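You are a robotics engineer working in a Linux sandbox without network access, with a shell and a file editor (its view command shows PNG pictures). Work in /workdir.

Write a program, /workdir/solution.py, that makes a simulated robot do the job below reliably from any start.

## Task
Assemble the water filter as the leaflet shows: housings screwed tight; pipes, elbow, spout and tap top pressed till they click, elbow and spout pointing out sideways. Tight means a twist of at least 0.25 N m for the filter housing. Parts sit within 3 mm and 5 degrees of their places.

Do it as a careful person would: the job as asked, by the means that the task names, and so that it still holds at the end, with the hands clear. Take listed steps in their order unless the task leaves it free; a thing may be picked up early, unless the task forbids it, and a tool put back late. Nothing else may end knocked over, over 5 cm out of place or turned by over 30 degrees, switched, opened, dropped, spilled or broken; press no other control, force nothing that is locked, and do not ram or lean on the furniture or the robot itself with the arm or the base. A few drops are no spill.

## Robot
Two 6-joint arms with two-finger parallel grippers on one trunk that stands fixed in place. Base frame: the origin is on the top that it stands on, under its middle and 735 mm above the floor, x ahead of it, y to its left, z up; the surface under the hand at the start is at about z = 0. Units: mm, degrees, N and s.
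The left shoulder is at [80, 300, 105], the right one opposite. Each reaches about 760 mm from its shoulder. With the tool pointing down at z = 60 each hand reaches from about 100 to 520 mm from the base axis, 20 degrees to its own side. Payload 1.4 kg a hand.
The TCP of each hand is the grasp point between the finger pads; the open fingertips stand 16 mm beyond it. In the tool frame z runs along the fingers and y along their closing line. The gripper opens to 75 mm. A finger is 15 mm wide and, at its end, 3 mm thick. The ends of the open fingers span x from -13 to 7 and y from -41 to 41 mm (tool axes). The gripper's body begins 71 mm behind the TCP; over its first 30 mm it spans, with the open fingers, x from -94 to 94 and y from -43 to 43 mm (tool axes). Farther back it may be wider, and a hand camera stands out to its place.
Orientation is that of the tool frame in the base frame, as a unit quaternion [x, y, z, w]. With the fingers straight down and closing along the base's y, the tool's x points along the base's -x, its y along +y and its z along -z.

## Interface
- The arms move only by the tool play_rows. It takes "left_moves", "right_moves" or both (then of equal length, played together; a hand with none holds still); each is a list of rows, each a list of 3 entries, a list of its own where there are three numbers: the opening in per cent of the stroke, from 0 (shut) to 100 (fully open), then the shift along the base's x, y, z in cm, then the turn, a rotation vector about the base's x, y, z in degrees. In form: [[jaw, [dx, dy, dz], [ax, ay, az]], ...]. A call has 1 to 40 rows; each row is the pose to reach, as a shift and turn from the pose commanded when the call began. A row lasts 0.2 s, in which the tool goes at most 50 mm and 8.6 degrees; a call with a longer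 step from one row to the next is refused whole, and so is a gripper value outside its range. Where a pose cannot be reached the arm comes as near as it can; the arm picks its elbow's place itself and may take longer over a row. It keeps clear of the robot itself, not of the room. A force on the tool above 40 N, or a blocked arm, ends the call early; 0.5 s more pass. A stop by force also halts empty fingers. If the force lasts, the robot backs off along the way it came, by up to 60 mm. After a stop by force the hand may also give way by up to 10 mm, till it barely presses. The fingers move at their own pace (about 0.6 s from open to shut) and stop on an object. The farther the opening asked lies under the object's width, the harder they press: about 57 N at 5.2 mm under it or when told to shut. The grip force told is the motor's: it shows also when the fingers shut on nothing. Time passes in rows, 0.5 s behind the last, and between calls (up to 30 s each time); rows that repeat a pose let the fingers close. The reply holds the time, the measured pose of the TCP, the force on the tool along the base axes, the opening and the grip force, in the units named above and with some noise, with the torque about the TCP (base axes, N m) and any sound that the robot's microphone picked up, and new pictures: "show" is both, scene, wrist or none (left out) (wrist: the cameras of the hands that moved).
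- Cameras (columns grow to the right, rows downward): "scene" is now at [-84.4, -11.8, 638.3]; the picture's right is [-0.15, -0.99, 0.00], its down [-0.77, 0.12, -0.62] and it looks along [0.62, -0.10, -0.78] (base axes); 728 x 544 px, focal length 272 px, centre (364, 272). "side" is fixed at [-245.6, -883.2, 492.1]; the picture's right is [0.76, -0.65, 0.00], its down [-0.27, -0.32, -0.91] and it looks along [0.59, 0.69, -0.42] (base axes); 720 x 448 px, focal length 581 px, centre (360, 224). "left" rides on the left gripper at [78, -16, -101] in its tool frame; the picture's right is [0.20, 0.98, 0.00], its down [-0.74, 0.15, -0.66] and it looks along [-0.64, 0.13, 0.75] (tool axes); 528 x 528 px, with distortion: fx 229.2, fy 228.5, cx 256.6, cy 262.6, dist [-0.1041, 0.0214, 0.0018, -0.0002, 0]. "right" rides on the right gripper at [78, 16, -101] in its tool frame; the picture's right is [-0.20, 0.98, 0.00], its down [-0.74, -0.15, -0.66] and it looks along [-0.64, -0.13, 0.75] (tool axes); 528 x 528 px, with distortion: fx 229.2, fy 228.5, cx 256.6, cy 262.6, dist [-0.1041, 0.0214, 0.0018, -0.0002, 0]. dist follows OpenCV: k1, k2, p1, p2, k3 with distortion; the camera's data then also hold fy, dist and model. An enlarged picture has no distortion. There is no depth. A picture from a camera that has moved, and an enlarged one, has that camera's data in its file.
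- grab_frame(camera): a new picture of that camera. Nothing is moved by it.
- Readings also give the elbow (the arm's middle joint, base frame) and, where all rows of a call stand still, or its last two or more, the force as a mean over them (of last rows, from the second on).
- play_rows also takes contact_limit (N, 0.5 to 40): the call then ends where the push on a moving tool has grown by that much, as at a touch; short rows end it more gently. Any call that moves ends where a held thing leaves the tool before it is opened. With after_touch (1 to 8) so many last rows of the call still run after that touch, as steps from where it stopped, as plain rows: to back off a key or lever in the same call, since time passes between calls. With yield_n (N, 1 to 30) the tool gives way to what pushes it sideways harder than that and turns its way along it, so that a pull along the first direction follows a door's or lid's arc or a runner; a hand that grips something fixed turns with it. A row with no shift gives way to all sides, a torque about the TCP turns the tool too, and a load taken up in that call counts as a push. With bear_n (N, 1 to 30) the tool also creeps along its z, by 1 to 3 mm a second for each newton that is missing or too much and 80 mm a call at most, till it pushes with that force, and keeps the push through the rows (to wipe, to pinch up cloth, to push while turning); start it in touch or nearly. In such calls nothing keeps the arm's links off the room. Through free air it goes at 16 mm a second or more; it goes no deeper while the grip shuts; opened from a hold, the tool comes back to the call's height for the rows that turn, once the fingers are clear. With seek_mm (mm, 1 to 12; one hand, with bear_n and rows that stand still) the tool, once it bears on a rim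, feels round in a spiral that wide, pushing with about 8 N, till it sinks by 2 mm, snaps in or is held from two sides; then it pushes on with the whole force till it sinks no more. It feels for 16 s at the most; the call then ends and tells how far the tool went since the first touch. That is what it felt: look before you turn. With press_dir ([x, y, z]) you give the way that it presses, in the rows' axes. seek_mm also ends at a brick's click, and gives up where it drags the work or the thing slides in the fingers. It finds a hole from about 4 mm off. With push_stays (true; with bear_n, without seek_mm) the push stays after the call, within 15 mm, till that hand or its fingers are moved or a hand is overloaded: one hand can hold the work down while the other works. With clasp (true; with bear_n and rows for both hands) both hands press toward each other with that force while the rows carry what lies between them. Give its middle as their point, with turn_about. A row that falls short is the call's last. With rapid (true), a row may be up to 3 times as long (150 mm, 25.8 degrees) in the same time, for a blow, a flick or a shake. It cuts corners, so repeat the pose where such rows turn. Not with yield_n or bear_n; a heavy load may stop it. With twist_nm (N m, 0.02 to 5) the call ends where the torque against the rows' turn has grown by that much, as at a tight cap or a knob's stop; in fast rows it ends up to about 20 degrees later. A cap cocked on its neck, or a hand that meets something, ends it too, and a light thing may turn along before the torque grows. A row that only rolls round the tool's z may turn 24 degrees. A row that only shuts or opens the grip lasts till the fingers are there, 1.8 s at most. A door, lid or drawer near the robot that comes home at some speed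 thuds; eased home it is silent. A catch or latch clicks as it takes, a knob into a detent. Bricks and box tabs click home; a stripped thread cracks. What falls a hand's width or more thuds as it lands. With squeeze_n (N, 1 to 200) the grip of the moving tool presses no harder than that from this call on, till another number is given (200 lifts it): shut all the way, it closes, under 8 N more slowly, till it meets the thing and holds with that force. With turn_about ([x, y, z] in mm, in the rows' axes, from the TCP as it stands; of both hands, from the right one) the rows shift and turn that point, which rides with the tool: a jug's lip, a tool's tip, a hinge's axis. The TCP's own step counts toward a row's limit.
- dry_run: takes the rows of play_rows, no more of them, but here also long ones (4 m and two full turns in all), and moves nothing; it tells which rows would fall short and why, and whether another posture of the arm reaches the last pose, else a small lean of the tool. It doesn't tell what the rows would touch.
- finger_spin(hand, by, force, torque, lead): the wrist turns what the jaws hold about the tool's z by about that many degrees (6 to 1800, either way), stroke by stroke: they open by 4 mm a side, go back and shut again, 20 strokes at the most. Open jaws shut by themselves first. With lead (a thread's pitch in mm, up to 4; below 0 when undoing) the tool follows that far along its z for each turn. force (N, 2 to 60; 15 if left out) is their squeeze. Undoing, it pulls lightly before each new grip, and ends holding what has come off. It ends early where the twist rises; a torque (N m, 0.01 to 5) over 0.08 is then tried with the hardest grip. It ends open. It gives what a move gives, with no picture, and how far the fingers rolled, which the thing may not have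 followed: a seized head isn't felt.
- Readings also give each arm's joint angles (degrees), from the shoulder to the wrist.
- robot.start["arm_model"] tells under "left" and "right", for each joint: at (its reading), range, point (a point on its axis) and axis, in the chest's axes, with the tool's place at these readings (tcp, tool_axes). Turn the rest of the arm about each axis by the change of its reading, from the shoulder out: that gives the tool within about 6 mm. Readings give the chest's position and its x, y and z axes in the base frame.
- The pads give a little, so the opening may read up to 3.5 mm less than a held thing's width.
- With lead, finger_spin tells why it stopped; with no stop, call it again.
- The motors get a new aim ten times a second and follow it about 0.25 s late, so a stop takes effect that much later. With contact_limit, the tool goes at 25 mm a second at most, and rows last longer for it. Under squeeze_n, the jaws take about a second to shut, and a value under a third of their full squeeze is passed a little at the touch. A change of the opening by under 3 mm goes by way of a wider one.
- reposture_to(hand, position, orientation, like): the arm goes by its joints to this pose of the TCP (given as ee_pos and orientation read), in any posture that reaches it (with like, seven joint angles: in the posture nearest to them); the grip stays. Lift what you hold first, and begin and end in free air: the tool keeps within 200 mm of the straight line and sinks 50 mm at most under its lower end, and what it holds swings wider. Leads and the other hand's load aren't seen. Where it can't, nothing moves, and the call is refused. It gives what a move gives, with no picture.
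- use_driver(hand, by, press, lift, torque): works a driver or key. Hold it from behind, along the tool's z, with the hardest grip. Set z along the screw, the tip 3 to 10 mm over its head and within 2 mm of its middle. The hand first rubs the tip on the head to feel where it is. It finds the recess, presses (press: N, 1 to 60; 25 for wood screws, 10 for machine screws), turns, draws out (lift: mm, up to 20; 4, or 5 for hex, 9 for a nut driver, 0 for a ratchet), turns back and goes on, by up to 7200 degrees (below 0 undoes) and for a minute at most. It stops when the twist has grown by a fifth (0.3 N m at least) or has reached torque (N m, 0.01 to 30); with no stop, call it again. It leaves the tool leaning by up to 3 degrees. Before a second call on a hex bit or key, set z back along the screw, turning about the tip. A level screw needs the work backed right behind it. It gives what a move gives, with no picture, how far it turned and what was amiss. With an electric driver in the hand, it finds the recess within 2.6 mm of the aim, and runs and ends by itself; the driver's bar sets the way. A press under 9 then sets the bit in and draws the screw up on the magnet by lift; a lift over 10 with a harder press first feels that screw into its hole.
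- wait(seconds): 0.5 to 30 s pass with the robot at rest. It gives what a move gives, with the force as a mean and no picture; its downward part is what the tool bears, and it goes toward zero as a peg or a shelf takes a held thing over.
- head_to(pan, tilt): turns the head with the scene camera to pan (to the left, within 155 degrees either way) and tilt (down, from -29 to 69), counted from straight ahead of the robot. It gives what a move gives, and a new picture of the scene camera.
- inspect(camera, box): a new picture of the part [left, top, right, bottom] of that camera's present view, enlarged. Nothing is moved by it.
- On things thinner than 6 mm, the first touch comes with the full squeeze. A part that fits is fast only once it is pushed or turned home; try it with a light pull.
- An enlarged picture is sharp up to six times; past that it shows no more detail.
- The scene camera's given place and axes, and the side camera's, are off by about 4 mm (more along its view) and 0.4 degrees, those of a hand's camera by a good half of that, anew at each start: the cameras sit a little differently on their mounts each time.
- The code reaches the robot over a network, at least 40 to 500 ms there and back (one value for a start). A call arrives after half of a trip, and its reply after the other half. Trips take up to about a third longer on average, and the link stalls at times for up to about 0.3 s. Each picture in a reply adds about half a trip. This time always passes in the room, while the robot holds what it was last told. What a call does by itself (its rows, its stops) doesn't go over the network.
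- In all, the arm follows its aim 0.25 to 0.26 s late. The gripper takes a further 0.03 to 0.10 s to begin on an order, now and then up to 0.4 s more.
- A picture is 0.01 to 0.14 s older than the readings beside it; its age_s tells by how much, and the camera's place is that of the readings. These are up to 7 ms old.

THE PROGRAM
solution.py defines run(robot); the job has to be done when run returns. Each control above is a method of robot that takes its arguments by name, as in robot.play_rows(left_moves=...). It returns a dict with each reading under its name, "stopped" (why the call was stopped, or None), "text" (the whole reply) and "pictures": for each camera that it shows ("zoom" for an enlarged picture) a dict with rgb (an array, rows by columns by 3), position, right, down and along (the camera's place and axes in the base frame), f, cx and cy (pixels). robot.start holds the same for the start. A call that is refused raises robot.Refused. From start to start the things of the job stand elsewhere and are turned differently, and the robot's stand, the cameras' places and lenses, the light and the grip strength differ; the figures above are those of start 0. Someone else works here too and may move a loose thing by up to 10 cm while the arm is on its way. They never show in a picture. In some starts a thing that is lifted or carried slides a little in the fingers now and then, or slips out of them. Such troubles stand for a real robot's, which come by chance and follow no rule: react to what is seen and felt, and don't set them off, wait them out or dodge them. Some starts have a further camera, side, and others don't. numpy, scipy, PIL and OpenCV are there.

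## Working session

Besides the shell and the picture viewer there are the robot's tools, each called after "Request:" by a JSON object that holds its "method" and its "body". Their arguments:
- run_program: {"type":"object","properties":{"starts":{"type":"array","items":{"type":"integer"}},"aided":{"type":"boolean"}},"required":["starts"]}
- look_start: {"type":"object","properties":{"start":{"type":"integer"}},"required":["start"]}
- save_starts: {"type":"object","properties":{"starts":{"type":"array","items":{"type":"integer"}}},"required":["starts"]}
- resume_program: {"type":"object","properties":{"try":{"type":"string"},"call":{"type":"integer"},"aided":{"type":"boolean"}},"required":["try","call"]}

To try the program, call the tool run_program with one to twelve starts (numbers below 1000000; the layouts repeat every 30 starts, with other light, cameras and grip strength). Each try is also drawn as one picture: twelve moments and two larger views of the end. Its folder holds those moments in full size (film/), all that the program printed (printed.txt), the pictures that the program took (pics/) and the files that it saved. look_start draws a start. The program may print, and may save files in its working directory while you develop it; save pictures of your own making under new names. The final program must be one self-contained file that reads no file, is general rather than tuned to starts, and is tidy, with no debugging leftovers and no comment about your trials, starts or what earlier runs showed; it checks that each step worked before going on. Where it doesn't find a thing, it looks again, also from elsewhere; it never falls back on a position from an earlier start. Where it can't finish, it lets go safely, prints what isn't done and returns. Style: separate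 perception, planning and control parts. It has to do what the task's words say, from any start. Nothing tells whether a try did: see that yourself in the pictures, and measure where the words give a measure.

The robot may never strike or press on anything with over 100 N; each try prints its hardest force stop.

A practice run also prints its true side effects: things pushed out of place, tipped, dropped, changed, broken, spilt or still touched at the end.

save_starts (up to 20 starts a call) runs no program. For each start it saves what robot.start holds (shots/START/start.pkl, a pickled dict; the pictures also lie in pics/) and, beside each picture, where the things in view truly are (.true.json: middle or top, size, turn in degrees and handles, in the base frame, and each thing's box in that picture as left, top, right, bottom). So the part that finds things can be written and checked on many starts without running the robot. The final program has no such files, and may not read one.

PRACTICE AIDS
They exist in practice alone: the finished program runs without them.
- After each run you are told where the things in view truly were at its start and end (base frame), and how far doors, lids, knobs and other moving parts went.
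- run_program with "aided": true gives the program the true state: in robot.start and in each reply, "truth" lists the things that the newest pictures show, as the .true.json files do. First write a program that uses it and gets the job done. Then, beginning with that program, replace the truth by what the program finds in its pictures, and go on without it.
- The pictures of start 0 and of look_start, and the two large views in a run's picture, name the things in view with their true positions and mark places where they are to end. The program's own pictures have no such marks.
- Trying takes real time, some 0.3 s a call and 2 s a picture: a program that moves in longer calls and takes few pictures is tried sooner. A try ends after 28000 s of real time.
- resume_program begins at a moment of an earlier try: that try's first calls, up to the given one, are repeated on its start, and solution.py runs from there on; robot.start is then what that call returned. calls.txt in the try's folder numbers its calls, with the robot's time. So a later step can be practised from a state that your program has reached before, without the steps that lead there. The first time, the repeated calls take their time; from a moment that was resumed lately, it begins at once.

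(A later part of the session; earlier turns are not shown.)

```bash
cd /workdir; cat src/s85_hands.py | head -c 29000
```

```text
from s80_eyes import *  #DEV

# ======================================================================================
# CONTROL, THE SKILLS: moving about, taking, seating, pressing and screwing.
# ======================================================================================

# Where a part is tried, one try after the other: millimetres away from the hand's camera, and across.
TRIES = np.array([(0.0, 0.0)] * 3 + [(1.6, 0.0), (-1.6, 0.0), (0.0, 1.4), (0.0, -1.4), (3.2, 0.0), (-3.2, 0.0)])


class Misfit(Trouble):
    """A part does not go into its place the way it is held."""


class Hands:
    """Both arms at work. One part at most is held: held is the part, grip its pose in the camera's frame,
    place where it is being seated, in the frame of the base or else of the board's holders."""

    def __init__(self, robot):
        self.calibration, self.random = Calibration(), np.random.default_rng(0)
        self.arms = {hand: Arm(robot, hand, self.calibration) for hand in HANDS}
        self.eyes = Eyes(robot, self.arms, self.calibration)
        self.sightings = dict.fromkeys(HANDS, 0)
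        self.held = self.holder = self.grip = self.width = self.back = self.place = self.on_base = self.slack = None

    @property
    def world(self):
        return self.eyes.world

    # ---- moving about ----

    def pathfinder(self, arm, opening=None):
        load = apply(self.grip_in_tool(), self.held.kind.hull) if arm is self.holder else np.zeros((0, 3))
        opening = arm.width if opening is None else max(opening, arm.width)
        carried = [] if self.holder in (None, arm) else [self.held.kind.body.moved(self.held_pose())]
        around = Surroundings(self.world, self.arms, arm.hand, more=carried, other_joints=self.arms[other(arm.hand)].q)
        return Pathfinder(around, opening, load, self.random)

    def go_to_any(self, arm, postures, opening=None):
        """Moves an arm through free air to the first of some postures that has a free way. Returns whether any has."""
        pathfinder = self.pathfinder(arm, opening)
        path = next(filter(None, (pathfinder.path(arm.q, q) for q in postures[:4])), None)
        if path is not None:
            arm.travel(path, opening)
        return path is not None

    def go(self, arm, q, opening=None):
        """Moves an arm to a posture, if need be by way of the parked one, where the fingers can be set freely."""
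        self.make_way(arm)
        if not self.go_to_any(arm, [q], opening):
            log("   by way of parking")  #DEV
            self.park(arm)
            arm.grip(opening)
            if not self.go_to_any(arm, [q], opening):
                raise Trouble(f"there is no free way for the {arm.hand} arm")

    def make_way(self, arm):
        self.park(self.arms[other(arm.hand)])

    def park(self, arm):
        if np.abs(arm.q - PARKED).max() > 4 * DEG:
            if not self.go_to_any(arm, [PARKED]):
                arm.slide(lifted(arm.tool, 30.0 * EZ))
                if not self.go_to_any(arm, [PARKED]):
                    raise Trouble(f"there is no free way back for the {arm.hand} arm")
            arm.synchronise(PARKED)

    def rise(self):
        """From the starting posture to the parked one, before anything is known of the table."""
        for arm in self.arms.values():
            raised = arm.q.copy()
            raised[1] = -15 * DEG
            arm.travel([raised, PARKED])
            arm.synchronise(PARKED)

    def view_base(self, arm):
        """Looks at the base from the posture that teaches the most about it and about the arm."""
        world, hand = self.world, arm.hand
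        self.make_way(arm)
        aim = apply(world.base, np.array([self.random.uniform(-60, 60), 0.0, 20.0]))
        distances = (270, 360) if self.sightings[hand] < 2 else (220, 330)
        postures = self.pathfinder(arm).viewpoints(aim, distances, world.base_screens(world.base), 40.0)[0][:30]
        costs = [np.linalg.slogdet(self.calibration.expect(hand, (q, np.zeros(6)), aim)[1])[1] + 1.5 * np.abs(q - arm.q).max()
                 for q in postures]
        self.sightings[hand] += 1
        moved = self.go_to_any(arm, postures[np.argsort(costs)])
        if moved and not self.eyes.sight_base(arm, self.eyes.wrist_view(arm), self.held_screens()):
            self.sightings[hand] -= 0.75
            raise Trouble("the base is not where it was")

    def calibrate(self, arm):
        """Gets an arm ready for work: the other one out of its way, and its own errors known."""
        self.make_way(arm)
        while not self.is_calibrated(arm):
            self.view_base(arm)

    def is_calibrated(self, arm):
        return self.sightings[arm.hand] >= 6

    def nearest_arm(self, point):
        return min(self.arms.values(), key=lambda arm: norm(ARM_FOOT[arm.hand] - point) - 150.0 * self.is_calibrated(arm))

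    def view_from_elsewhere(self, arm, part, earlier):
        """Brings the hand's camera to where it sees a part from another side than from some earlier places.
        Returns whether there is such a place."""
        self.calibrate(arm)
        for distances in ((130 + 0.6 * part.kind.shape.reach, 220), (190, 330)):
            postures, eyes = self.pathfinder(arm).viewpoints(part.middle, distances, self.world.screens([part]), 30.0)
            novelty = np.min([angle_between(eyes - part.middle, eye - part.middle) for eye in earlier], 0)
            costs = 0.3 * np.abs(postures - arm.q).max(1) - np.minimum(novelty, 50 * DEG)
            if self.go_to_any(arm, postures[np.argsort(costs)]):
                return True
        return False

    def examine(self, arm, part, at_hand=False):
        """Looks at a loose part from close by, and from further sides till it shows clearly. at_hand: the first look
        is from where the hand is. Returns whether the part is there; if not, it is struck off."""
        eyes, looks = [arm.eye], []
        for count in range(3):
            if (count or not at_hand) and not self.view_from_elsewhere(arm, part, eyes):
                break
            eyes.append(arm.eye)
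            looks += filter(None, [self.eyes.sight_part(arm, part)])
            if looks and (looks[-1][0] > 0.95 or sum(not clarity for clarity, _ in looks) == 2):
                break
        clarity, T = max(looks, key=lambda look: look[0], default=(1.0 - part.doubt, part.T))
        log("   examined", part.kind.name, [c for c, _ in looks], "moved", apply(T, part.kind.shape.middle) - part.middle, part.kind.apart(T, part.T)[1] / DEG)  #DEV
        if clarity < 0.95 and 2 * sum(not clarity for clarity, _ in looks) > len(looks):
            self.world.refute(part)
            return False
        part.T, part.doubt = T, CLEAR if clarity > 0.95 else UNCLEAR
        return True

    def witnesses(self, kind, T, penalty, by_head, arms):
        """Enlarged views of a part at a socket, aligned with that socket: from the head, then from some free arms.
        penalty: for a camera's place, by how much it is the wrong one; from 1 on it is of no use."""
        world, eyes = self.world, self.eyes
        middle, radius = apply(T, 0.8 * kind.shape.middle), max(80.0, kind.shape.reach + 30.0)
        holder = eyes.close_screens(self.holder) if self.holder else []
        screens = holder + world.screens([part for part in world.standing() if part.kind is kind])
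        cost = lambda eye: penalty(eye) + hidden_cost(kind, T, eye, screens)
        aligned = lambda view: eyes.align(view, world.over_base(T[:3, 3]), T[:3, 3], [kind.shape.opaque.moved(T).grown(2.0)])
        log("   head cost", cost(eyes.head.eye))  #DEV
        if by_head and cost(eyes.head.eye) < 0.7:
            view = eyes.scene_zoom(middle + 0.7 * radius * np.array(list(itertools.product((-1, 1), repeat=3))))
            view.screens = holder or view.screens
            if aligned(view):
                yield view
        for arm in filter(self.is_calibrated, arms):
            postures, places = self.pathfinder(arm).viewpoints(middle, (radius + 130.0, 420.0), [], 25.0)
            costs = np.array([cost(eye) for eye in places[:50]])
            order = np.argsort(costs + 0.12 * np.abs(postures[:50] - arm.q).max(1))
            log("   hand costs", np.sort(costs)[:4])  #DEV
            if self.go_to_any(arm, postures[order[costs[order] < 1.0]]):
                view = eyes.wrist_view(arm, middle, radius)
                view.screens = eyes.finger_screens(arm) + holder
                self.park(arm)
                if aligned(view):
                    yield view

    def verify(self, kinds):
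        """Examines the faint sightings of some kinds."""
        for part in self.world.loose():
            if part.doubt == UNCHECKED and part.kind in kinds:
                self.examine(self.nearest_arm(part.middle), part)

    def search(self, survey, kinds, found):
        """Looks with the hands' cameras where the head sees badly, till parts of some kinds are found."""
        self.verify(kinds)
        while not found() and survey.worth_while():
            aim = survey.next_aim()
            arm = self.nearest_arm(aim)
            self.calibrate(arm)
            postures, eyes = self.pathfinder(arm).viewpoints(aim, (200, 300), [], 50.0)
            if self.go_to_any(arm, postures[survey.best_eyes(aim, eyes[:25])]):
                view = self.eyes.wrist_view(arm, aim, 170.0)
                survey.seen(view)
                known = list(self.world.parts)
                Finder([view], self.world, survey.on_base).add_missing()
                for part in self.world.loose():
                    part.doubt = part.doubt if part in known else UNCHECKED
                log("  search", aim, "missing", [k.name for k in missing_parts(self.world, CLEAR)], show("search", view, [Outline(view, p.kind.shape, p.T, self.world.screens([p]), 6) for p in self.world.loose()]), now())  #DEV
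                self.verify(kinds)

    # ---- taking and leaving ----

    def grip_in_tool(self):
        return self.calibration.mount(self.holder.hand) @ self.grip

    def held_pose(self):
        return self.holder.camera_frame @ self.grip

    def held_screens(self):
        return [] if self.held is None else [self.held.kind.shape.opaque.moved(self.held_pose())]

    def tool_for(self, T):
        """The tool's pose that brings the held part to T."""
        return T @ inverse(self.grip_in_tool())

    def holding(self):
        return self.holder.hand, inverse(self.grip_in_tool()), self.width, self.back

    def approach(self, part, leg, place):
        """Looks at the part from close by and plans anew, till the hand stands before the grasp of the plan."""
        for _ in range(4):
            arm = self.arms[leg.hand]
            self.calibrate(arm)
            stand_off = leg.source @ leg.T @ shift(z=-leg.back)
            log("  leg", leg.hand, leg.cost, "final" if leg.final else "stop", "tilt", round(angle_between(stand_off[:3, 2], -EZ) / DEG), ">", round(angle_between((leg.target @ leg.T)[:3, 2], -EZ) / DEG), "w", leg.width, "at", part.middle, now())  #DEV
            with self.shunning(leg.source @ leg.T):
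                self.go(arm, arm.joints_for(stand_off), float(opening_for(leg.width)))
            before = arm.q
            if not self.examine(arm, part, at_hand=True):
                raise Trouble(f"the {part.kind.name} is not where it was")
            routers = (Router(self.world, self.arms, part, place, favour=(arm.hand, before), slack=leg.slack + more) for more in (0.0, 1.5))
            leg = next(filter(None, (router.best() for router in routers)), None)
            if leg is None:
                raise Trouble(f"the {part.kind.name} cannot be brought to its place")
            blind = np.abs(arm.q - before).max() > 1.0 * DEG
            if leg.hand == arm.hand and (blind or row_load(arm.tool, leg.source @ leg.T @ shift(z=-leg.back)) < 2.2):
                break
        return leg

    @contextlib.contextmanager
    def shunning(self, tool):
        """If what is done within goes wrong, later plans keep away from this pose of the tool."""
        try:
            yield
        except Trouble:
            self.world.shunned.append(tool)
            raise

    def reach(self, arm, grasp, back, opening):
        """Puts the open fingers round a thing."""
        grasp, brushing = Surroundings(self.world, self.arms, arm.hand).above_floor(grasp, opening)
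        stand_off = grasp @ shift(z=-back)
        if row_load(arm.tool, stand_off) > 0.3 or abs(opening - arm.opening) > 2.0:
            self.go(arm, arm.joints_for(stand_off), opening)
        miss = arm.home_in(grasp, -back * grasp[:3, 2], not brushing)
        if 1.8 < norm(miss[:3]) < 7.0 and not brushing:
            miss = arm.glide(grasp, -10.0 * grasp[:3, 2])
        if norm(miss[:2]) > 4.5 or abs(miss[2]) > (7.0 if brushing else 4.5):
            arm.slide(stand_off)
            raise Trouble("the fingers met something on their way")

    def close(self, arm, width, back):
        """Shuts the fingers on a thing of a known width."""
        opening = arm.opening
        arm.grip(0.0)
        log("   gripped", arm.width, "of", width)  #DEV
        if not -4.5 < arm.width - width < 3.0:
            arm.grip(opening)
            arm.slide(arm.tool @ shift(z=-back))
            raise Trouble("the fingers did not close on the part")

    def pick(self, part, leg):
        arm = self.arms[leg.hand]
        part.misses += 1
        with self.shunning(leg.source @ leg.T):
            self.reach(arm, leg.source @ leg.T, leg.back, float(opening_for(leg.width)))
            self.close(arm, leg.width, leg.back)
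            grip = inverse(arm.tool) @ leg.source
            grip[1, 3] = inverse(leg.T)[1, 3]
            self.held, self.holder, self.width, self.back, part.held = part, arm, leg.width, leg.back, True
            self.grip, arm.heard, arm.payload = inverse(self.calibration.mount(arm.hand)) @ grip, [], part.kind.weight
            arm.slide(lifted(arm.tool, leg.lift), 90.0)
            self.look_at_held(FRESH_GRIP)
        part.misses, part.doubt = 0, CLEAR

    def check_held(self):
        """Gives the held part up for lost if the fingers have shut on nothing."""
        if self.held is not None and self.holder.width < 0.4 * self.width:
            log("  LOST", self.held.kind.name, self.holder.width)  #DEV
            self.world.parts.remove(self.held)
            self.forget_held()
        return self.held is not None

    def forget_held(self):
        self.held.held, self.holder.payload = False, 0.0
        self.held = self.holder = self.place = None

    def look_at_held(self, looseness, radius=None):
        arm, kind = self.holder, self.held.kind
        if not self.check_held():
            raise Trouble(f"the {kind.name} has slipped out of the fingers")
        centre = apply(self.held_pose(), kind.shape.middle * (0.5 if radius else 1.0))
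        view = self.eyes.wrist_view(arm, centre, radius or kind.shape.reach + 20.0)
        grip = self.eyes.sight_held(arm, view, kind, self.grip, looseness)
        if grip is None:
            raise Trouble(f"the {kind.name} is not to be seen in the fingers")
        self.grip = grip
        return view

    def seems_held(self, looseness):
        """Looks at the held part. Returns whether it was seen."""
        with contextlib.suppress(Trouble):
            return self.look_at_held(looseness) is not None
        return False

    def let_go(self):
        arm, part = self.holder, self.held
        snapped = part.place is not None and part.kind.finish == "click"
        if snapped:
            self.push(3.0, 0.0)
        else:
            arm.relax()
        part.T = self.held_pose()
        part.T = self.world.settled(part) if part.place is None else self.world.base @ part.place
        self.forget_held()
        arm.grip(float(opening_for(self.width)))
        arm.slide(arm.tool @ shift(z=-self.back), 90.0)
        if snapped and not arm.clicked():
            part.place = None
            raise Trouble(f"the {part.kind.name} has come loose again")

    def put_down(self, leg):
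        arm = self.holder
        self.go(arm, arm.joints_for(self.tool_for(lifted(leg.target, leg.rise))))
        if not self.seems_held(FRESH_GRIP) and self.held is None:
            raise Trouble("the part has slipped out of the fingers")
        around = Surroundings(self.world, self.arms, arm.hand)
        arm.home_in(around.above_floor(self.tool_for(leg.target), opening_for(self.width))[0], 0.7 * leg.rise, False)
        self.let_go()

    # ---- seating ----

    @property
    def fixture(self):
        return self.world.fixture(self.on_base)

    def offset(self):
        """Where the held part's mouth is, from its place and in the fixture's axes."""
        return apply(inverse(self.fixture), self.held_pose()[:3, 3]) - self.place[:3, 3]

    def over_place(self, height, aside=np.zeros(3)):
        return self.tool_for(self.fixture @ lifted(self.place, aside + height * EZ))

    def hover(self, height, run_up, aside=np.zeros(3)):
        """Brings the held part exactly over its place."""
        for allowed in (3.0, 3.0, 6.0):
            if norm(self.holder.glide(self.over_place(height, aside), run_up * EZ)[:3]) < allowed:
                return
        raise Trouble(f"the {self.held.kind.name} does not come to stand over its place")

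    def cross_check(self, view, by_head, by_hand):
        """One camera tells distances poorly: fits the held part again, with a second view besides the hand's own."""
        kind, T, free = self.held.kind, self.held_pose(), self.arms[other(self.holder.hand)]
        same_side = lambda eye: ramp(angle_between(eye - T[:3, 3], view.eye - T[:3, 3]), 50 * DEG, 18 * DEG)
        for second in self.witnesses(kind, T, same_side, by_head, [free] * by_hand):
            grip = self.eyes.sight_held_twice(self.holder, [view, second], kind, self.grip)
            if grip is not None:
                self.grip = grip
                return self.check_way_in()

    def look_at_place(self, looseness):
        """Sees the held part and its place in one picture, which it returns."""
        world, kind = self.world, self.held.kind
        view = self.look_at_held(looseness, 85.0)
        screens = self.held_screens()
        if not self.eyes.sight_fixture(self.holder, view, self.on_base, screens):
            raise Trouble(f"the place for the {kind.name} is not to be seen")
        for below in world.standing() if kind is GUIDE else ():
            if below.kind in CARTRIDGES and below.place is not None and norm((below.place - self.place)[:2, 3]) < 5.0:
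                share, T = self.eyes.sight_near(view, below, (1.2, 1.2, 0.6), 0.5, screens=screens)
                top = apply(inverse(world.base) @ T, 90.5 * EZ)
                log("   support", share, top - below.place[:3, 3], show("support", view, [Outline(view, below.kind.shape, T, screens)]))  #DEV
                if share > 0.3:
                    self.place = pose(self.place[:3, :3], top)
        log("  at", self.offset())  #DEV
        self.check_way_in()
        return view

    def check_way_in(self):
        """Makes sure that the part, as it now lies in the fingers, can still go straight into its place."""
        kind, arm = self.held.kind, self.holder
        around = Surroundings(self.world, self.arms, arm.hand, slack=max(3.0, self.slack + 1.0))
        lowest = 0.0 if kind.finish == "click" else kind.drop
        tools = np.array([self.over_place(height) for height in (lowest, kind.entry + 13.0)])
        if (around.solve(tools)[1].min() < 2.0 * DEG or around.hand_gaps(tools, self.width).min() < -0.5
                or norm(difference(tools[0], arm.tool)[3:]) > 40 * DEG):
            raise Trouble(f"the {kind.name} has moved in the fingers")

    def seat(self, leg):
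        """Lowers the held part into a place; at the end of its route, a part that clicks is pressed home."""
        arm, kind = self.holder, self.held.kind
        upright = kind.twins[-1] if leg.target[2, 2] < 0 else np.eye(4)
        self.on_base, self.slack = self.world.over_base(leg.target[:3, 3]), leg.slack
        self.place, self.grip = inverse(self.fixture) @ leg.target @ upright, self.grip @ upright
        # A spare socket may stand higher than the part's own.
        entry = kind.entry + (3.0 if self.on_base and not leg.final else 0.0)
        self.go(arm, arm.joints_for(self.over_place(kind.hover + entry - kind.entry)))
        self.look_at_place(FRESH_GRIP)
        away = unit((self.place[:3, 3] - apply(inverse(self.fixture), arm.eye)) * (1.0, 1.0, 0.0))
        asides = TRIES @ np.array([away, np.cross(EZ, away)])
        if kind is HOUSING:
            self.pass_cartridge(3.5 * asides[2:7])
        for count, aside in enumerate(asides):
            self.hover(entry + 5.0, 8.0, aside)
            view = self.look_at_place(KNOWN_GRIP)
            self.cross_check(view, by_head=count == 1 or (kind.finish == "click" and count != 2),
                             by_hand=2 if leg.final and kind in POINTERS and count < 3 else count in (1, 2))
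            arm.glide(self.over_place(kind.entry - 3.5, aside), (entry - kind.entry + 9.0) * EZ, free=False)
            self.calibration.loosen_base((0.7, 0.7, 0.2), (0.1, 0.1, 0.2))
            log("  entered", self.offset(), "of", kind.entry)  #DEV
            for _ in range(2):
                astray = (aside - self.offset()) * (1.0, 1.0, 0.0)
                if self.offset()[2] > kind.entry - 2.5 and norm(astray) < 4.0:
                    self.push(3.5, 1.0, astray)
            entered = self.offset()[2] < kind.entry - 2.5 and norm(self.offset()[:2]) < 6.0
            if entered and (self.press() if leg.final and kind.finish == "click" else self.sink()):
                return
            self.withdraw(entry + 11.0)
        raise Misfit(f"the {kind.name} does not go in")

    def pass_cartridge(self, asides):
        """Lowers the held housing over its cartridge. If it lands on top, it is tried a little aside."""
        for aside in asides:
            self.hover(HOUSING.hover - 3.0, 5.0, aside)
            self.holder.slide(self.over_place(78.0, aside))
            log("  passing", self.offset())  #DEV
            if self.offset()[2] < 90.0:
                return self.holder.slide(self.over_place(HOUSING.entry + 14.0, 0.5 * aside))
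            self.withdraw(HOUSING.hover + 3.0)
            self.look_at_place(FRESH_GRIP)
        raise Misfit("the housing does not go over its cartridge")

    def withdraw(self, height):
        """Takes the held part straight up to a height over its place."""
        self.holder.relax()
        self.holder.slide(lifted(self.holder.tool, (height - self.offset()[2]) * self.fixture[:3, 2]))

    def lower(self, height):
        if self.offset()[2] > height + 1.5:
            self.holder.slide(lifted(self.holder.tool, (height - self.offset()[2]) * self.fixture[:3, 2]), 25.0)
            log("  down", self.offset())  #DEV

    def push(self, force, depth, aside=np.zeros(3)):
        """Pushes the held part down with a force, following it by a depth, and sideways by a small shift.
        Returns how far it sank."""
        down, aside = -self.fixture[:3, 2], self.fixture[:3, :3] @ aside
        load, step = force * down + aside * min(1.0, 1.5 / (norm(aside) + 1e-9)), depth * down + aside
        step = self.holder.bear(np.r_[load, 0, 0, 0], self.held_pose()[:3, 3], np.r_[step, 0, 0, 0])
        log("  push", force, self.offset(), "read", np.array(self.holder.reply[self.holder.hand + "_wrist_force"]), self.holder.width)  #DEV
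        return step[:3] @ down

    def sink(self):
        """Takes a part that has entered its place as far down as it goes easily. Returns whether that is far enough."""
        kind = self.held.kind
        self.lower({HOUSING: kind.drop - 2.0, GUIDE: 1.0}.get(kind, kind.drop - 0.5 if kind.finish else 0.0))
        for _ in range(8):
            if self.offset()[2] < kind.drop + (-1.0 if kind is HOUSING else 1.0) or self.push(3.0 if kind is SPOUT else 5.0, 1.5) < 0.5:
                break
        return self.offset()[2] < kind.drop + 1.0

    def press(self):
        """Presses a part that has entered its place. Returns whether it clicked."""
        self.lower(1.0)
        for force in (5.0, 9.0, 14.0, 20.0, 26.0):
            astray = norm(self.offset()[:2]) > 7.0 or self.offset()[2] < -7.0
            if not self.holder.clicked() and not astray:
                self.push(force, np.clip(self.offset()[2], 0.5, 2.0))
        return self.holder.clicked()

    # ---- screwing ----

    def screw(self, part):
        """Turns a housing clockwise, stroke by stroke, till it is tight."""
        stroke = Stroke(self.world, self.arms, part)
        if stroke.cost >= NEVER:
            raise Trouble("no hand can turn the housing")
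        arm = self.arms[stroke.hand]
        log("  stroke", stroke.hand, stroke.cost, stroke.angle / DEG, "tilt", angle_between(stroke.T[:3, 2], -EZ) / DEG, "z", stroke.T[2, 3])  #DEV
        self.calibrate(arm)
        self.go(arm, arm.joints_for(part.T @ stroke.T @ shift(z=-stroke.back)), FULL_OPENING)
        if not self.eyes.sight_base(arm, self.eyes.wrist_view(arm, part.middle, 110.0)):
            self.view_base(arm)
            self.go(arm, arm.joints_for(part.T @ stroke.T @ shift(z=-stroke.back)), FULL_OPENING)
        frame, full = part.T, THREAD_TURNS * 2 * math.pi
        with self.shunning(frame @ stroke.T):
            self.reach(arm, frame @ stroke.T, stroke.back, FULL_OPENING)
            stalls = 0
            # Short of the thread's end, one firm stroke may be the arm's own friction: it takes three in a row.
            while stalls < (1 if part.wound > full - 8.0 * DEG else 3) and part.wound < 1.4 * full:
                self.close(arm, stroke.width, stroke.back)
                start = arm.tool
                firm, angle = self.wind(arm, frame, stroke.angle, full - part.wound)
                stalls = firm * (1 + stalls * (angle < 10.0 * DEG))
                part.wound += angle
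                frame = recentred(frame, start, arm.tool)
                log("  wound", part.wound / DEG, firm, "axis", frame[:3, 3] - part.T[:3, 3], now())  #DEV
                arm.grip(FULL_OPENING)
                arm.follow(frame @ turn(2, np.linspace(-angle, 0.0, 3 + int(abs(angle) / (7 * DEG)))[1:]) @ stroke.T)
            self.calibration.loosen_base((3.0, 3.0, 0.3), (0.2, 0.2, 1.5))
            part.finished = stalls > 0 and part.wound > 0.85 * full
            arm.slide(frame @ stroke.T @ shift(z=-stroke.back), 90.0)
            if not stalls:
                part.place, part.wound = None, 0.0
            if not part.finished:
                raise Trouble("the housing jams before it is down" if stalls else "the housing does not take the thread")
        self.view_base(arm)

    def wind(self, arm, frame, stroke, to_go):
        """Turns the gripped housing piece by piece, each from where the hand has truly got to, so as not to drag
        the base. to_go: the turn after which it should grow tight. Returns whether it is firm, and the turn made."""
        start, point, axis = arm.tool, apply(frame, 100.0 * EZ), frame[:3, 2]
        turned = lambda: -difference(arm.tool, start)[3:] @ axis
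        for _ in range(20):
            before = turned()
            piece = min(stroke - before, np.clip(to_go - before - 10 * DEG, 14 * DEG, 42 * DEG))
            if piece < 4 * DEG:
                break
            angles = np.linspace(0.0, piece, 5 + int(piece / (14 * DEG)))[1:]
            moves = frame @ turn(2, -angles) @ shift(z=-THREAD_PITCH * angles / (2 * math.pi)) @ inverse(frame)
            try:
                arm.follow(moves @ arm.tool, twist_nm=0.3)
                resisted = turned() < before + piece - 1.5 * DEG
                log("   turn", turned() / DEG, "lag", (before + piece - turned()) / DEG, np.array(arm.reply[arm.hand + "_ft_torque"]), arm.width)  #DEV
            except Stopped:
                resisted = True
            if resisted and self.stands_twist(arm, point, axis):
                return True, turned()
        return False, turned()

    def stands_twist(self, arm, point, axis):
        """Twists the gripped housing ever harder, to over twice what tight means. Returns whether it holds."""
        for twist in (0.3, 0.45, 0.6):
            step = arm.bear(np.r_[0, 0, 0, -twist * axis], point, np.r_[0, 0, 0, -0.3 * DEG * axis])
            log("   twist", twist, step[:3], step[3:] / DEG, np.array(arm.reply[arm.hand + "_ft_torque"]), arm.width)  #DEV
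        arm.relax()
        return -step[3:] @ axis < 1.6 * DEG
```

```bash
cd /workdir; cat src/s85_hands.py | tail -c +29001; cat src/s90_job.py
```

```text
from s85_hands import *  #DEV

# ======================================================================================
# CONTROL, THE JOB: the leaflet's steps one after the other, and what to do when one goes wrong.
# ======================================================================================

TROUBLES_PER_STEP = 14
MOVES_PER_STEP = 40
LONGEST_JOB = 4500.0
HEAD_TILTS = (52.0, 45.0, 59.0)


class Job:
    def __init__(self, robot):
        self.hands = Hands(robot)
        self.arms, self.eyes = self.hands.arms, self.hands.eyes
        self.robot = robot
        self.failed_seatings, self.never_found, self.trouble, self.last_stop, self.searched = 0, 0, None, None, False

    @property
    def world(self):
        return self.eyes.world

    def begin(self, head_tilt):
        self.hands.rise()
        self.eyes.survey(self.eyes.first_survey(head_tilt))
        for arm in self.arms.values():
            self.attempt(self.hands.calibrate, arm)
        all_found = lambda: not missing_parts(self.world, CLEAR)
        self.attempt(self.hands.search, Survey(self.world, self.eyes.head, False), [kind for kind, _ in STEPS], all_found)
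        self.never_found = sum(missing_parts(self.world).values())
        return True

    def attempt(self, action, *arguments):
        """Returns what the action returns, or None after trouble."""
        try:
            return action(*arguments)
        except (Trouble, self.robot.Refused) as trouble:
            log(" TROUBLE", trouble, now())  #DEV
            self.trouble = trouble
            return None

    def look_round(self):
        for arm in self.arms.values():
            self.hands.park(arm)
        self.eyes.survey(on_base=True)

    # ---- choosing what to carry ----

    def find(self, kind):
        """Searches till a loose part of a kind is seen clearly. Once the whole table has been searched, one that
        shows faintly even from close by will do."""
        world, hands = self.world, self.hands
        found = lambda: world.loose(kind, CLEAR)
        for part in world.loose(kind):
            if part.doubt != CLEAR and part.misses > 1:
                world.refute(part)
        if not found():
            hands.verify([kind])
        for _ in range(2):
            if not found() and not (self.searched and world.loose(kind)):
                self.look_round()
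                hands.search(Survey(world, self.eyes.head, True), [kind], found)
                self.searched = True
            if world.loose(kind):
                return
            world.refuted = [entry for entry in world.refuted if entry[0] is not kind]
            world.parts = [part for part in world.parts if part.doubt == CLEAR]
        raise Trouble(f"no {kind.name} is to be found")

    def cheapest(self, choices, slack):
        """Of some parts with their goals, the one that is easiest to carry, with its goal and its first leg."""
        routes = [(part, goal, Router(self.world, self.arms, part, goal, slack=slack).best()) for part, goal in choices]
        cost = lambda part, _, leg: leg.cost + 8.0 * (part.doubt + len(self.world.burdens(part))) + 4.0 * part.misses
        return min((route for route in routes if route[2] is not None), default=None, key=lambda route: cost(*route))

    def unburdened(self, route, slack):
        """A part is first freed of what lies on it and, if it is hard to see or to take, of what lies against it."""
        part, world = route[0], self.world
        on_top = [(near, None) for near in world.burdens(part) if part not in world.burdens(near)]
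        freeing = self.cheapest(on_top, slack) or self.cheapest(on_top, slack + 2.0)
        if freeing is not None:
            log("  burden", freeing[0].kind.name, freeing[0].middle)  #DEV
            return freeing
        if part.doubt == UNCLEAR or part.misses > 1:
            freeing = self.cheapest([(near, None) for near in world.touching(part)], slack)
            if freeing is not None:
                part.doubt, part.misses = min(part.doubt, UNCHECKED), 0
                return freeing
        return route

    def is_setback(self, route):
        """Whether the last stop has not made the way to the place any shorter."""
        return self.last_stop is not None and route[1] is not None and route[2].cost > self.last_stop.cost - 2.0

    def choose(self, kind, target):
        """The part to carry next, where to (None: out of the way), and the first leg. The margins are cut only
        as far as need be."""
        world = self.world
        intruders = world.intruders(kind, target)
        if not intruders:
            self.find(kind)
        choices = [(part, target if part.kind is kind else None) for part in intruders[:1] or world.loose(kind)]
        for slack in (0.0, 2.0, 4.0):
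            route = self.cheapest(choices, slack)
            if route is not None and self.is_setback(route):
                eased = self.cheapest(choices, slack + 2.0)
                route = eased if eased is not None and eased[2].cost < route[2].cost - 3.0 else route
            if route is not None:
                return self.unburdened(route, slack)
            for blocker in (blocker for choice in choices if slack for blocker in blockers(world, self.arms, *choice, slack)):
                route = self.cheapest([(blocker, None)], 0.0) or self.cheapest([(blocker, None)], slack)
                log("  blocker", blocker.kind.name, blocker.middle, slack, route is not None)  #DEV
                if route is not None:
                    return route
        world.shunned = []
        for part, _ in choices:
            self.hands.examine(self.hands.nearest_arm(part.middle), part)
        raise Trouble(f"there is no way to bring the {kind.name} to its place")

    def onward(self, goal):
        """The next leg for the part in the hand, as it truly lies in the fingers."""
        hands, legs = self.hands, []
        router = lambda goal, slack: Router(self.world, self.arms, hands.held, goal, hands.holding(), slack=slack)
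        for slack in (1.5, 3.0, 4.5):
            legs += filter(None, [router(goal, slack).best()])
            if legs and (legs[-1].final or goal is None):
                return legs[-1]
        if legs or goal is not None:
            return legs[0] if legs else self.onward(None)
        leg = router(None, 1.5).set_down_anyhow(hands.holder.hand)
        log("  anyhow", leg and leg.cost)  #DEV
        if leg is None:
            raise Trouble(f"there is nowhere to put the {hands.held.kind.name}")
        return leg

    # ---- one step of the leaflet ----

    def carry(self, kind, place):
        """Carries a part one leg nearer to the place."""
        hands, world = self.hands, self.world
        if hands.held is None:
            part, goal, leg = route = self.choose(kind, world.base @ place)
            if self.is_setback(route):
                world.shunned.append(self.last_stop.target @ self.last_stop.T)
            self.last_stop, self.failed_seatings = None, 0
            hands.pick(part, hands.approach(part, leg, goal))
        else:
            seen = hands.seems_held(SLIPPED_GRIP)
            goal = place if seen and hands.held.kind is kind and self.failed_seatings < 2 else None
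        if not hands.check_held():
            raise Trouble(f"the {kind.name} has slipped out of the fingers")
        part, leg = hands.held, self.onward(None if goal is None else world.base @ place)
        log("  onward", leg.cost, "final" if leg.final else "stop", leg.target[:3, 3], leg.target[2, :3])  #DEV
        self.failed_seatings += 1
        self.last_stop = None if leg.final or goal is None else leg
        with hands.shunning(leg.target @ leg.T):
            if not leg.seated:
                return hands.put_down(leg)
            hands.seat(leg)
        if leg.final:
            part.place = pose(hands.place[:3, :3], place[:3, 3])
        hands.let_go()

    def confirm(self, part):
        """Looks whether a part sits in its place, from a second side if need be. If not, it counts as loose again."""
        arm = min(self.arms.values(), key=lambda arm: norm(arm.tool[:3, 3] - part.middle))
        self.hands.calibration.loosen_base((1.5, 1.5, 0.3), (0.2, 0.2, 0.5))
        if part.kind.finish == "click":
            well, seen = self.points_right(part) if part.kind in POINTERS else (True, None)
        else:
            well, seen = self.eyes.sits_well(arm, part) if norm(arm.tool[:3, 3] - part.middle) < 200.0 else (False, None)
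            if not well and self.hands.view_from_elsewhere(arm, part, [arm.eye]):
                well, seen = self.eyes.sits_well(arm, part)
        part.finished = well
        if not well:
            part.place = None
            if seen is None:
                self.world.parts.remove(part)
            else:
                part.T = seen
            raise Trouble(f"the {part.kind.name} does not sit in its place")

    def points_right(self, part):
        """Whether a part that has clicked points where it should, unless looks from above deny it; and its pose."""
        hands, angles = self.hands, []
        from_low = lambda eye: ramp(unit(eye - part.middle)[2], 0.9, 0.5)
        for arm in self.arms.values():
            hands.park(arm)
        for view in hands.witnesses(part.kind, part.T, from_low, True, [hands.nearest_arm(part.middle)] * 3):
            angles += [angle for angle in [self.eyes.turned_by(view, part)] if angle is not None]
            sizes = np.abs(angles) / DEG
            if len(sizes) == 3 or (len(sizes) == 2 and np.ptp(sizes) < 3.0) or (len(sizes) == 1 and sizes[0] < 2.7):
                break
        if not angles:
            return True, part.T
        size = np.median(np.abs(angles))
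        typical = min(angles, key=lambda angle: abs(abs(angle) - size))
        return size < (3.8 if len(angles) > 1 else 8.0) * DEG, part.T @ turn(2, typical)

    def occupant(self, kind, place):
        return next((part for part in self.world.parts if part.kind is kind and part.place is not None
                     and norm(part.place[:3, 3] - place[:3, 3]) < 5.0), None)

    def advance(self, kind, place):
        """Does the next thing that a step needs."""
        part = self.occupant(kind, place)
        if part is None:
            self.carry(kind, place)
        elif kind is HOUSING:
            self.hands.screw(part)
        else:
            self.confirm(part)
        return True

    def recover(self):
        """After trouble: gets the hands clear, and takes stock."""
        hands = self.hands
        for arm in self.arms.values():
            arm.synchronise()
        at_base = hands.place is not None and hands.on_base
        if hands.check_held() and hands.place is not None:
            if hands.holder.clicked():
                hands.held.place = hands.place
                hands.let_go()
            elif norm(hands.offset()[:2]) < 15.0 and hands.offset()[2] < hands.held.kind.hover:
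                hands.withdraw(hands.held.kind.hover)
        hands.place = None
        self.failed_seatings += isinstance(self.trouble, Misfit)
        self.look_round()
        if hands.held is None:
            self.account_for_parts()
        if at_base:
            hands.calibration.loosen_base((4.0, 4.0, 1.0), (0.5, 0.5, 1.5))
            hands.view_base(hands.holder or hands.nearest_arm(self.world.base[:3, 3]))
        return True

    def account_for_parts(self):
        """Searches for parts that have gone missing: they might lie in the way."""
        missing = lambda: sum(missing_parts(self.world).values())
        allowed, self.never_found = self.never_found, missing()
        if missing() > allowed:
            self.hands.search(Survey(self.world, self.eyes.head, True), list(missing_parts(self.world)), lambda: missing() <= allowed)
            self.never_found = missing()

    def fit(self, kind, place):
        """Does one step of the leaflet. Returns whether it is done."""
        troubles, self.world.shunned, self.last_stop, self.searched = 0, [], None, False
        for _ in range(MOVES_PER_STEP):
            if not self.attempt(self.advance, kind, place):
                troubles += 1
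                self.attempt(self.recover)
            part = self.occupant(kind, place)
            if part is not None and part.finished:
                return True
            if troubles == TROUBLES_PER_STEP or max(arm.time for arm in self.arms.values()) > LONGEST_JOB:
                break
        return False

    def leave(self):
        """Puts down what is held, and takes both hands out of the way."""
        hands = self.hands
        for _ in range(3):
            if hands.check_held():
                self.attempt(lambda: hands.put_down(self.onward(None)))
        if hands.held is not None:
            self.attempt(hands.let_go)
        for arm in self.arms.values():
            self.attempt(hands.park, arm)


def run(robot):
    job, left = Job(robot), list(STEPS)
    if any(job.attempt(job.begin, tilt) for tilt in HEAD_TILTS):
        while left and job.fit(*left[0]):
            left.pop(0)
        job.leave()
    if left:
        print(f"Stopped because {job.trouble}. Not fitted: " + ", ".join(kind.name for kind, _ in left))
    else:
        print("The water filter is assembled.")
```

```bash
cd /workdir; awk '/^STEP 14/,/^STEP 15/' runs/023_start33/log.txt | grep -v "^TEXT" | cut -c1-220 | head -150
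```

```text
STEP 14 elbow [call 641 t 1597 cpu 125 mem 329]
   base by head 1.73
   tiles #177
survey (tap[357,-313,22]0.67 spou[378,-649,18]0.53 trim[384,-416,18]0.52 elbo[499,-671,6]0.61) missing ()
  search [148.0 -561.3 14.1] missing (elbow) #185 [call 655 t 1629 cpu 132 mem 329]
  search [214.0 -319.3 18.8] missing (elbow) #186 [call 657 t 1634 cpu 133 mem 329]
  search [544.0 -121.3 26.5] missing (elbow) #187 [call 659 t 1640 cpu 134 mem 329]
  search [148.0 76.7 14.1] missing (elbow) #188 [call 663 t 1656 cpu 135 mem 329]
  search [390.0 98.7 24.0] missing (elbow) #189 [call 666 t 1665 cpu 135 mem 329]
  search [212.0 322.7 12.6] missing (elbow) #190 [call 668 t 1675 cpu 135 mem 329]
  search [434.8 -724.8 13.0] missing (elbow) #191 [call 672 t 1692 cpu 137 mem 329]
  search [469.0 356.4 12.0] missing (elbow) #192 [call 676 t 1707 cpu 137 mem 329]
  search [444.4 -317.9 24.0] missing (elbow) #193 [call 680 t 1717 cpu 139 mem 329]
  search [309.5 -76.0 41.6] missing (elbow) #194 [call 682 t 1723 cpu 140 mem 329]
  search [605.9 134.3 24.0] missing (elbow) #195 [call 686 t 1742 cpu 140 mem 329]
  search [122.0 -144.9 24.2] missing (elbow) #196 [call 690 t 1757 cpu 141 mem 329]
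  search [343.3 -545.5 24.0] missing (elbow) #197 [call 692 t 1764 cpu 143 mem 329]
  search [75.9 -728.0 12.0] missing (elbow) #198 [call 695 t 1782 cpu 143 mem 329]
  search [314.2 -76.0 41.6] missing (elbow) #199 [call 698 t 1794 cpu 144 mem 329]
  search [594.6 -717.0 12.0] missing (elbow) #200 [call 701 t 1810 cpu 146 mem 329]
  search [600.7 -157.9 24.0] missing (elbow) #201 [call 704 t 1828 cpu 146 mem 329]
  search [103.2 -464.5 12.5] missing (elbow) #202 [call 707 t 1845 cpu 147 mem 329]
  search [311.8 247.5 20.7] missing (elbow) #203 [call 711 t 1855 cpu 148 mem 329]
  search [491.0 -413.5 24.0] missing (elbow) #204 [call 715 t 1872 cpu 149 mem 329]
  search [198.8 -253.5 35.7] missing (elbow) #205 [call 717 t 1880 cpu 150 mem 329]
  search [346.7 -776.7 12.0] missing (elbow) #206 [call 719 t 1888 cpu 151 mem 329]
  search [602.9 392.4 12.0] missing (elbow) #207 [call 723 t 1902 cpu 151 mem 329]
  leg right 26.38 stop tilt 33 > 33 w 38.00 at [498.7 -671.0 5.86] [call 725 t 1911 cpu 155 mem 329]
   look prior 0.40 11.82 ((0.49 23.69))
   sight 0.37 chi 2 [-0.21 -0.89 -0.43] [-0.25 1.04 -2.05] #208
   look prior 0.36 9.15 ((0.44 17.06))
   sight 0.40 chi 0 [-0.40 0.08 0.27] [-0.04 0.17 -0.20] #209
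   look prior 0.34 6.89 ()
   not there True #210
   examined elbow (0.88 0.80 0.10) moved [-2.00 -2.05 0.55] 1.95
   glide [0.95 1.93 2.78] dq [-0.06 -0.59 -0.52 0.22 0.38 -0.11]
   glide [1.08 2.08 7.35] dq [-0.12 -0.87 -0.03 -0.37 0.21 0.03]
 TROUBLE the fingers met something on their way [call 735 t 1937 cpu 160 mem 329]
   base by head 1.74
   tiles #211
survey (tap[357,-313,22]0.67 spou[378,-649,18]0.53 trim[384,-416,18]0.52 elbo[497,-673,6]0.61) missing ()
  leg right 34.18 stop tilt 33 > 33 w 38.00 at [496.7 -673.0 6.42] [call 748 t 1945 cpu 168 mem 329]
   look prior 0.50 25.00 ((0.49 24.80))
   sight 0.39 chi 0 [-0.37 -0.03 0.18] [-0.75 0.23 -1.54] #219
   look prior 0.43 19.59 ((0.43 19.28))
   sight 0.39 chi 0 [-0.20 0.09 0.23] [-0.02 0.00 -0.26] #220
   look prior 0.36 9.29 ()
   not there True #221
   examined elbow (0.90 0.78 0.10) moved [-0.31 -1.72 0.48] 7.10
   glide [1.37 1.62 2.36] dq [-0.15 0.35 1.24 -1.07 -0.04 -0.19]
   drift [-0.15 -0.35 1.24 -1.07 -0.04 -0.19] [-0.11 0.18 0.57 -0.67 0.06 -0.10]
   glide [1.55 -0.15 4.57] dq [-0.08 -0.38 0.13 0.07 -0.06 0.08]
   gripped 23.10 of 38.00
 TROUBLE the fingers did not close on the part [call 761 t 1992 cpu 172 mem 329]
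   base by head 1.81
   tiles #222
survey (tap[357,-313,22]0.67 spou[378,-649,18]0.53 trim[384,-416,18]0.52 elbo[496,-675,7]0.61) missing ()
   base by head 1.91
   tiles #230
survey (tap[357,-313,22]0.67 spou[378,-649,18]0.53 trim[384,-416,18]0.52 elbo[482,-663,15]0.48) missing ()
   look prior 0.30 -0.33 ()
   not there True #238
   look prior 0.19 -16.35 ((0.45 23.15))
   sight 0.41 chi 0 [0.04 0.05 -0.10] [0.04 -0.04 -0.05] #239
   look prior 0.31 1.84 ((0.48 29.87))
   sight 0.44 chi 0 [-0.25 0.14 0.20] [-0.11 0.13 0.10] #240
   examined elbow (0.10 0.81 0.86) moved [10.0 -13.0 -8.20] 153.20
  search [148.0 -561.3 14.1] missing (elbow) #241 [call 791 t 2047 cpu 185 mem 329]
  search [214.0 -319.3 18.8] missing (elbow) #242 [call 793 t 2054 cpu 187 mem 329]
  search [148.0 76.7 14.1] missing (elbow) #243 [call 797 t 2069 cpu 187 mem 329]
  search [544.9 -13.1 24.0] missing (elbow) #244 [call 801 t 2085 cpu 188 mem 329]
  search [588.0 -737.3 12.0] missing (elbow) #245 [call 804 t 2104 cpu 189 mem 329]
   look prior 0.27 -4.19 ()
   not there True #246
   look prior 0.35 8.23 ((0.44 22.78))
   sight 0.39 chi 0 [0.15 -0.02 -0.27] [0.01 0.02 -0.30] #247
   look prior 0.36 10.03 ((0.43 16.52))
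   sight 0.50 chi 1 [-0.15 -0.57 -0.32] [0.12 4.91 -0.68] #248
   examined elbow (0.10 0.80 0.79) moved [5.68 -7.99 -11.9] 87.27
  search [263.9 324.6 12.6] missing (elbow) #249 [call 814 t 2133 cpu 192 mem 329]
  search [449.3 -374.4 24.0] missing (elbow) #250 [call 818 t 2146 cpu 193 mem 329]
  search [330.8 -746.1 12.0] missing (elbow) #251 [call 821 t 2161 cpu 194 mem 329]
  search [101.6 -108.3 21.3] missing (elbow) #252 [call 823 t 2171 cpu 194 mem 329]
  search [389.5 -559.3 24.0] missing (elbow) #253 [call 825 t 2178 cpu 197 mem 329]
  search [572.6 355.5 13.2] missing (elbow) #254 [call 830 t 2194 cpu 197 mem 329]
FAILED 14
STEP 15 trim ring [call 837 t 2216 cpu 197 mem 329]
```

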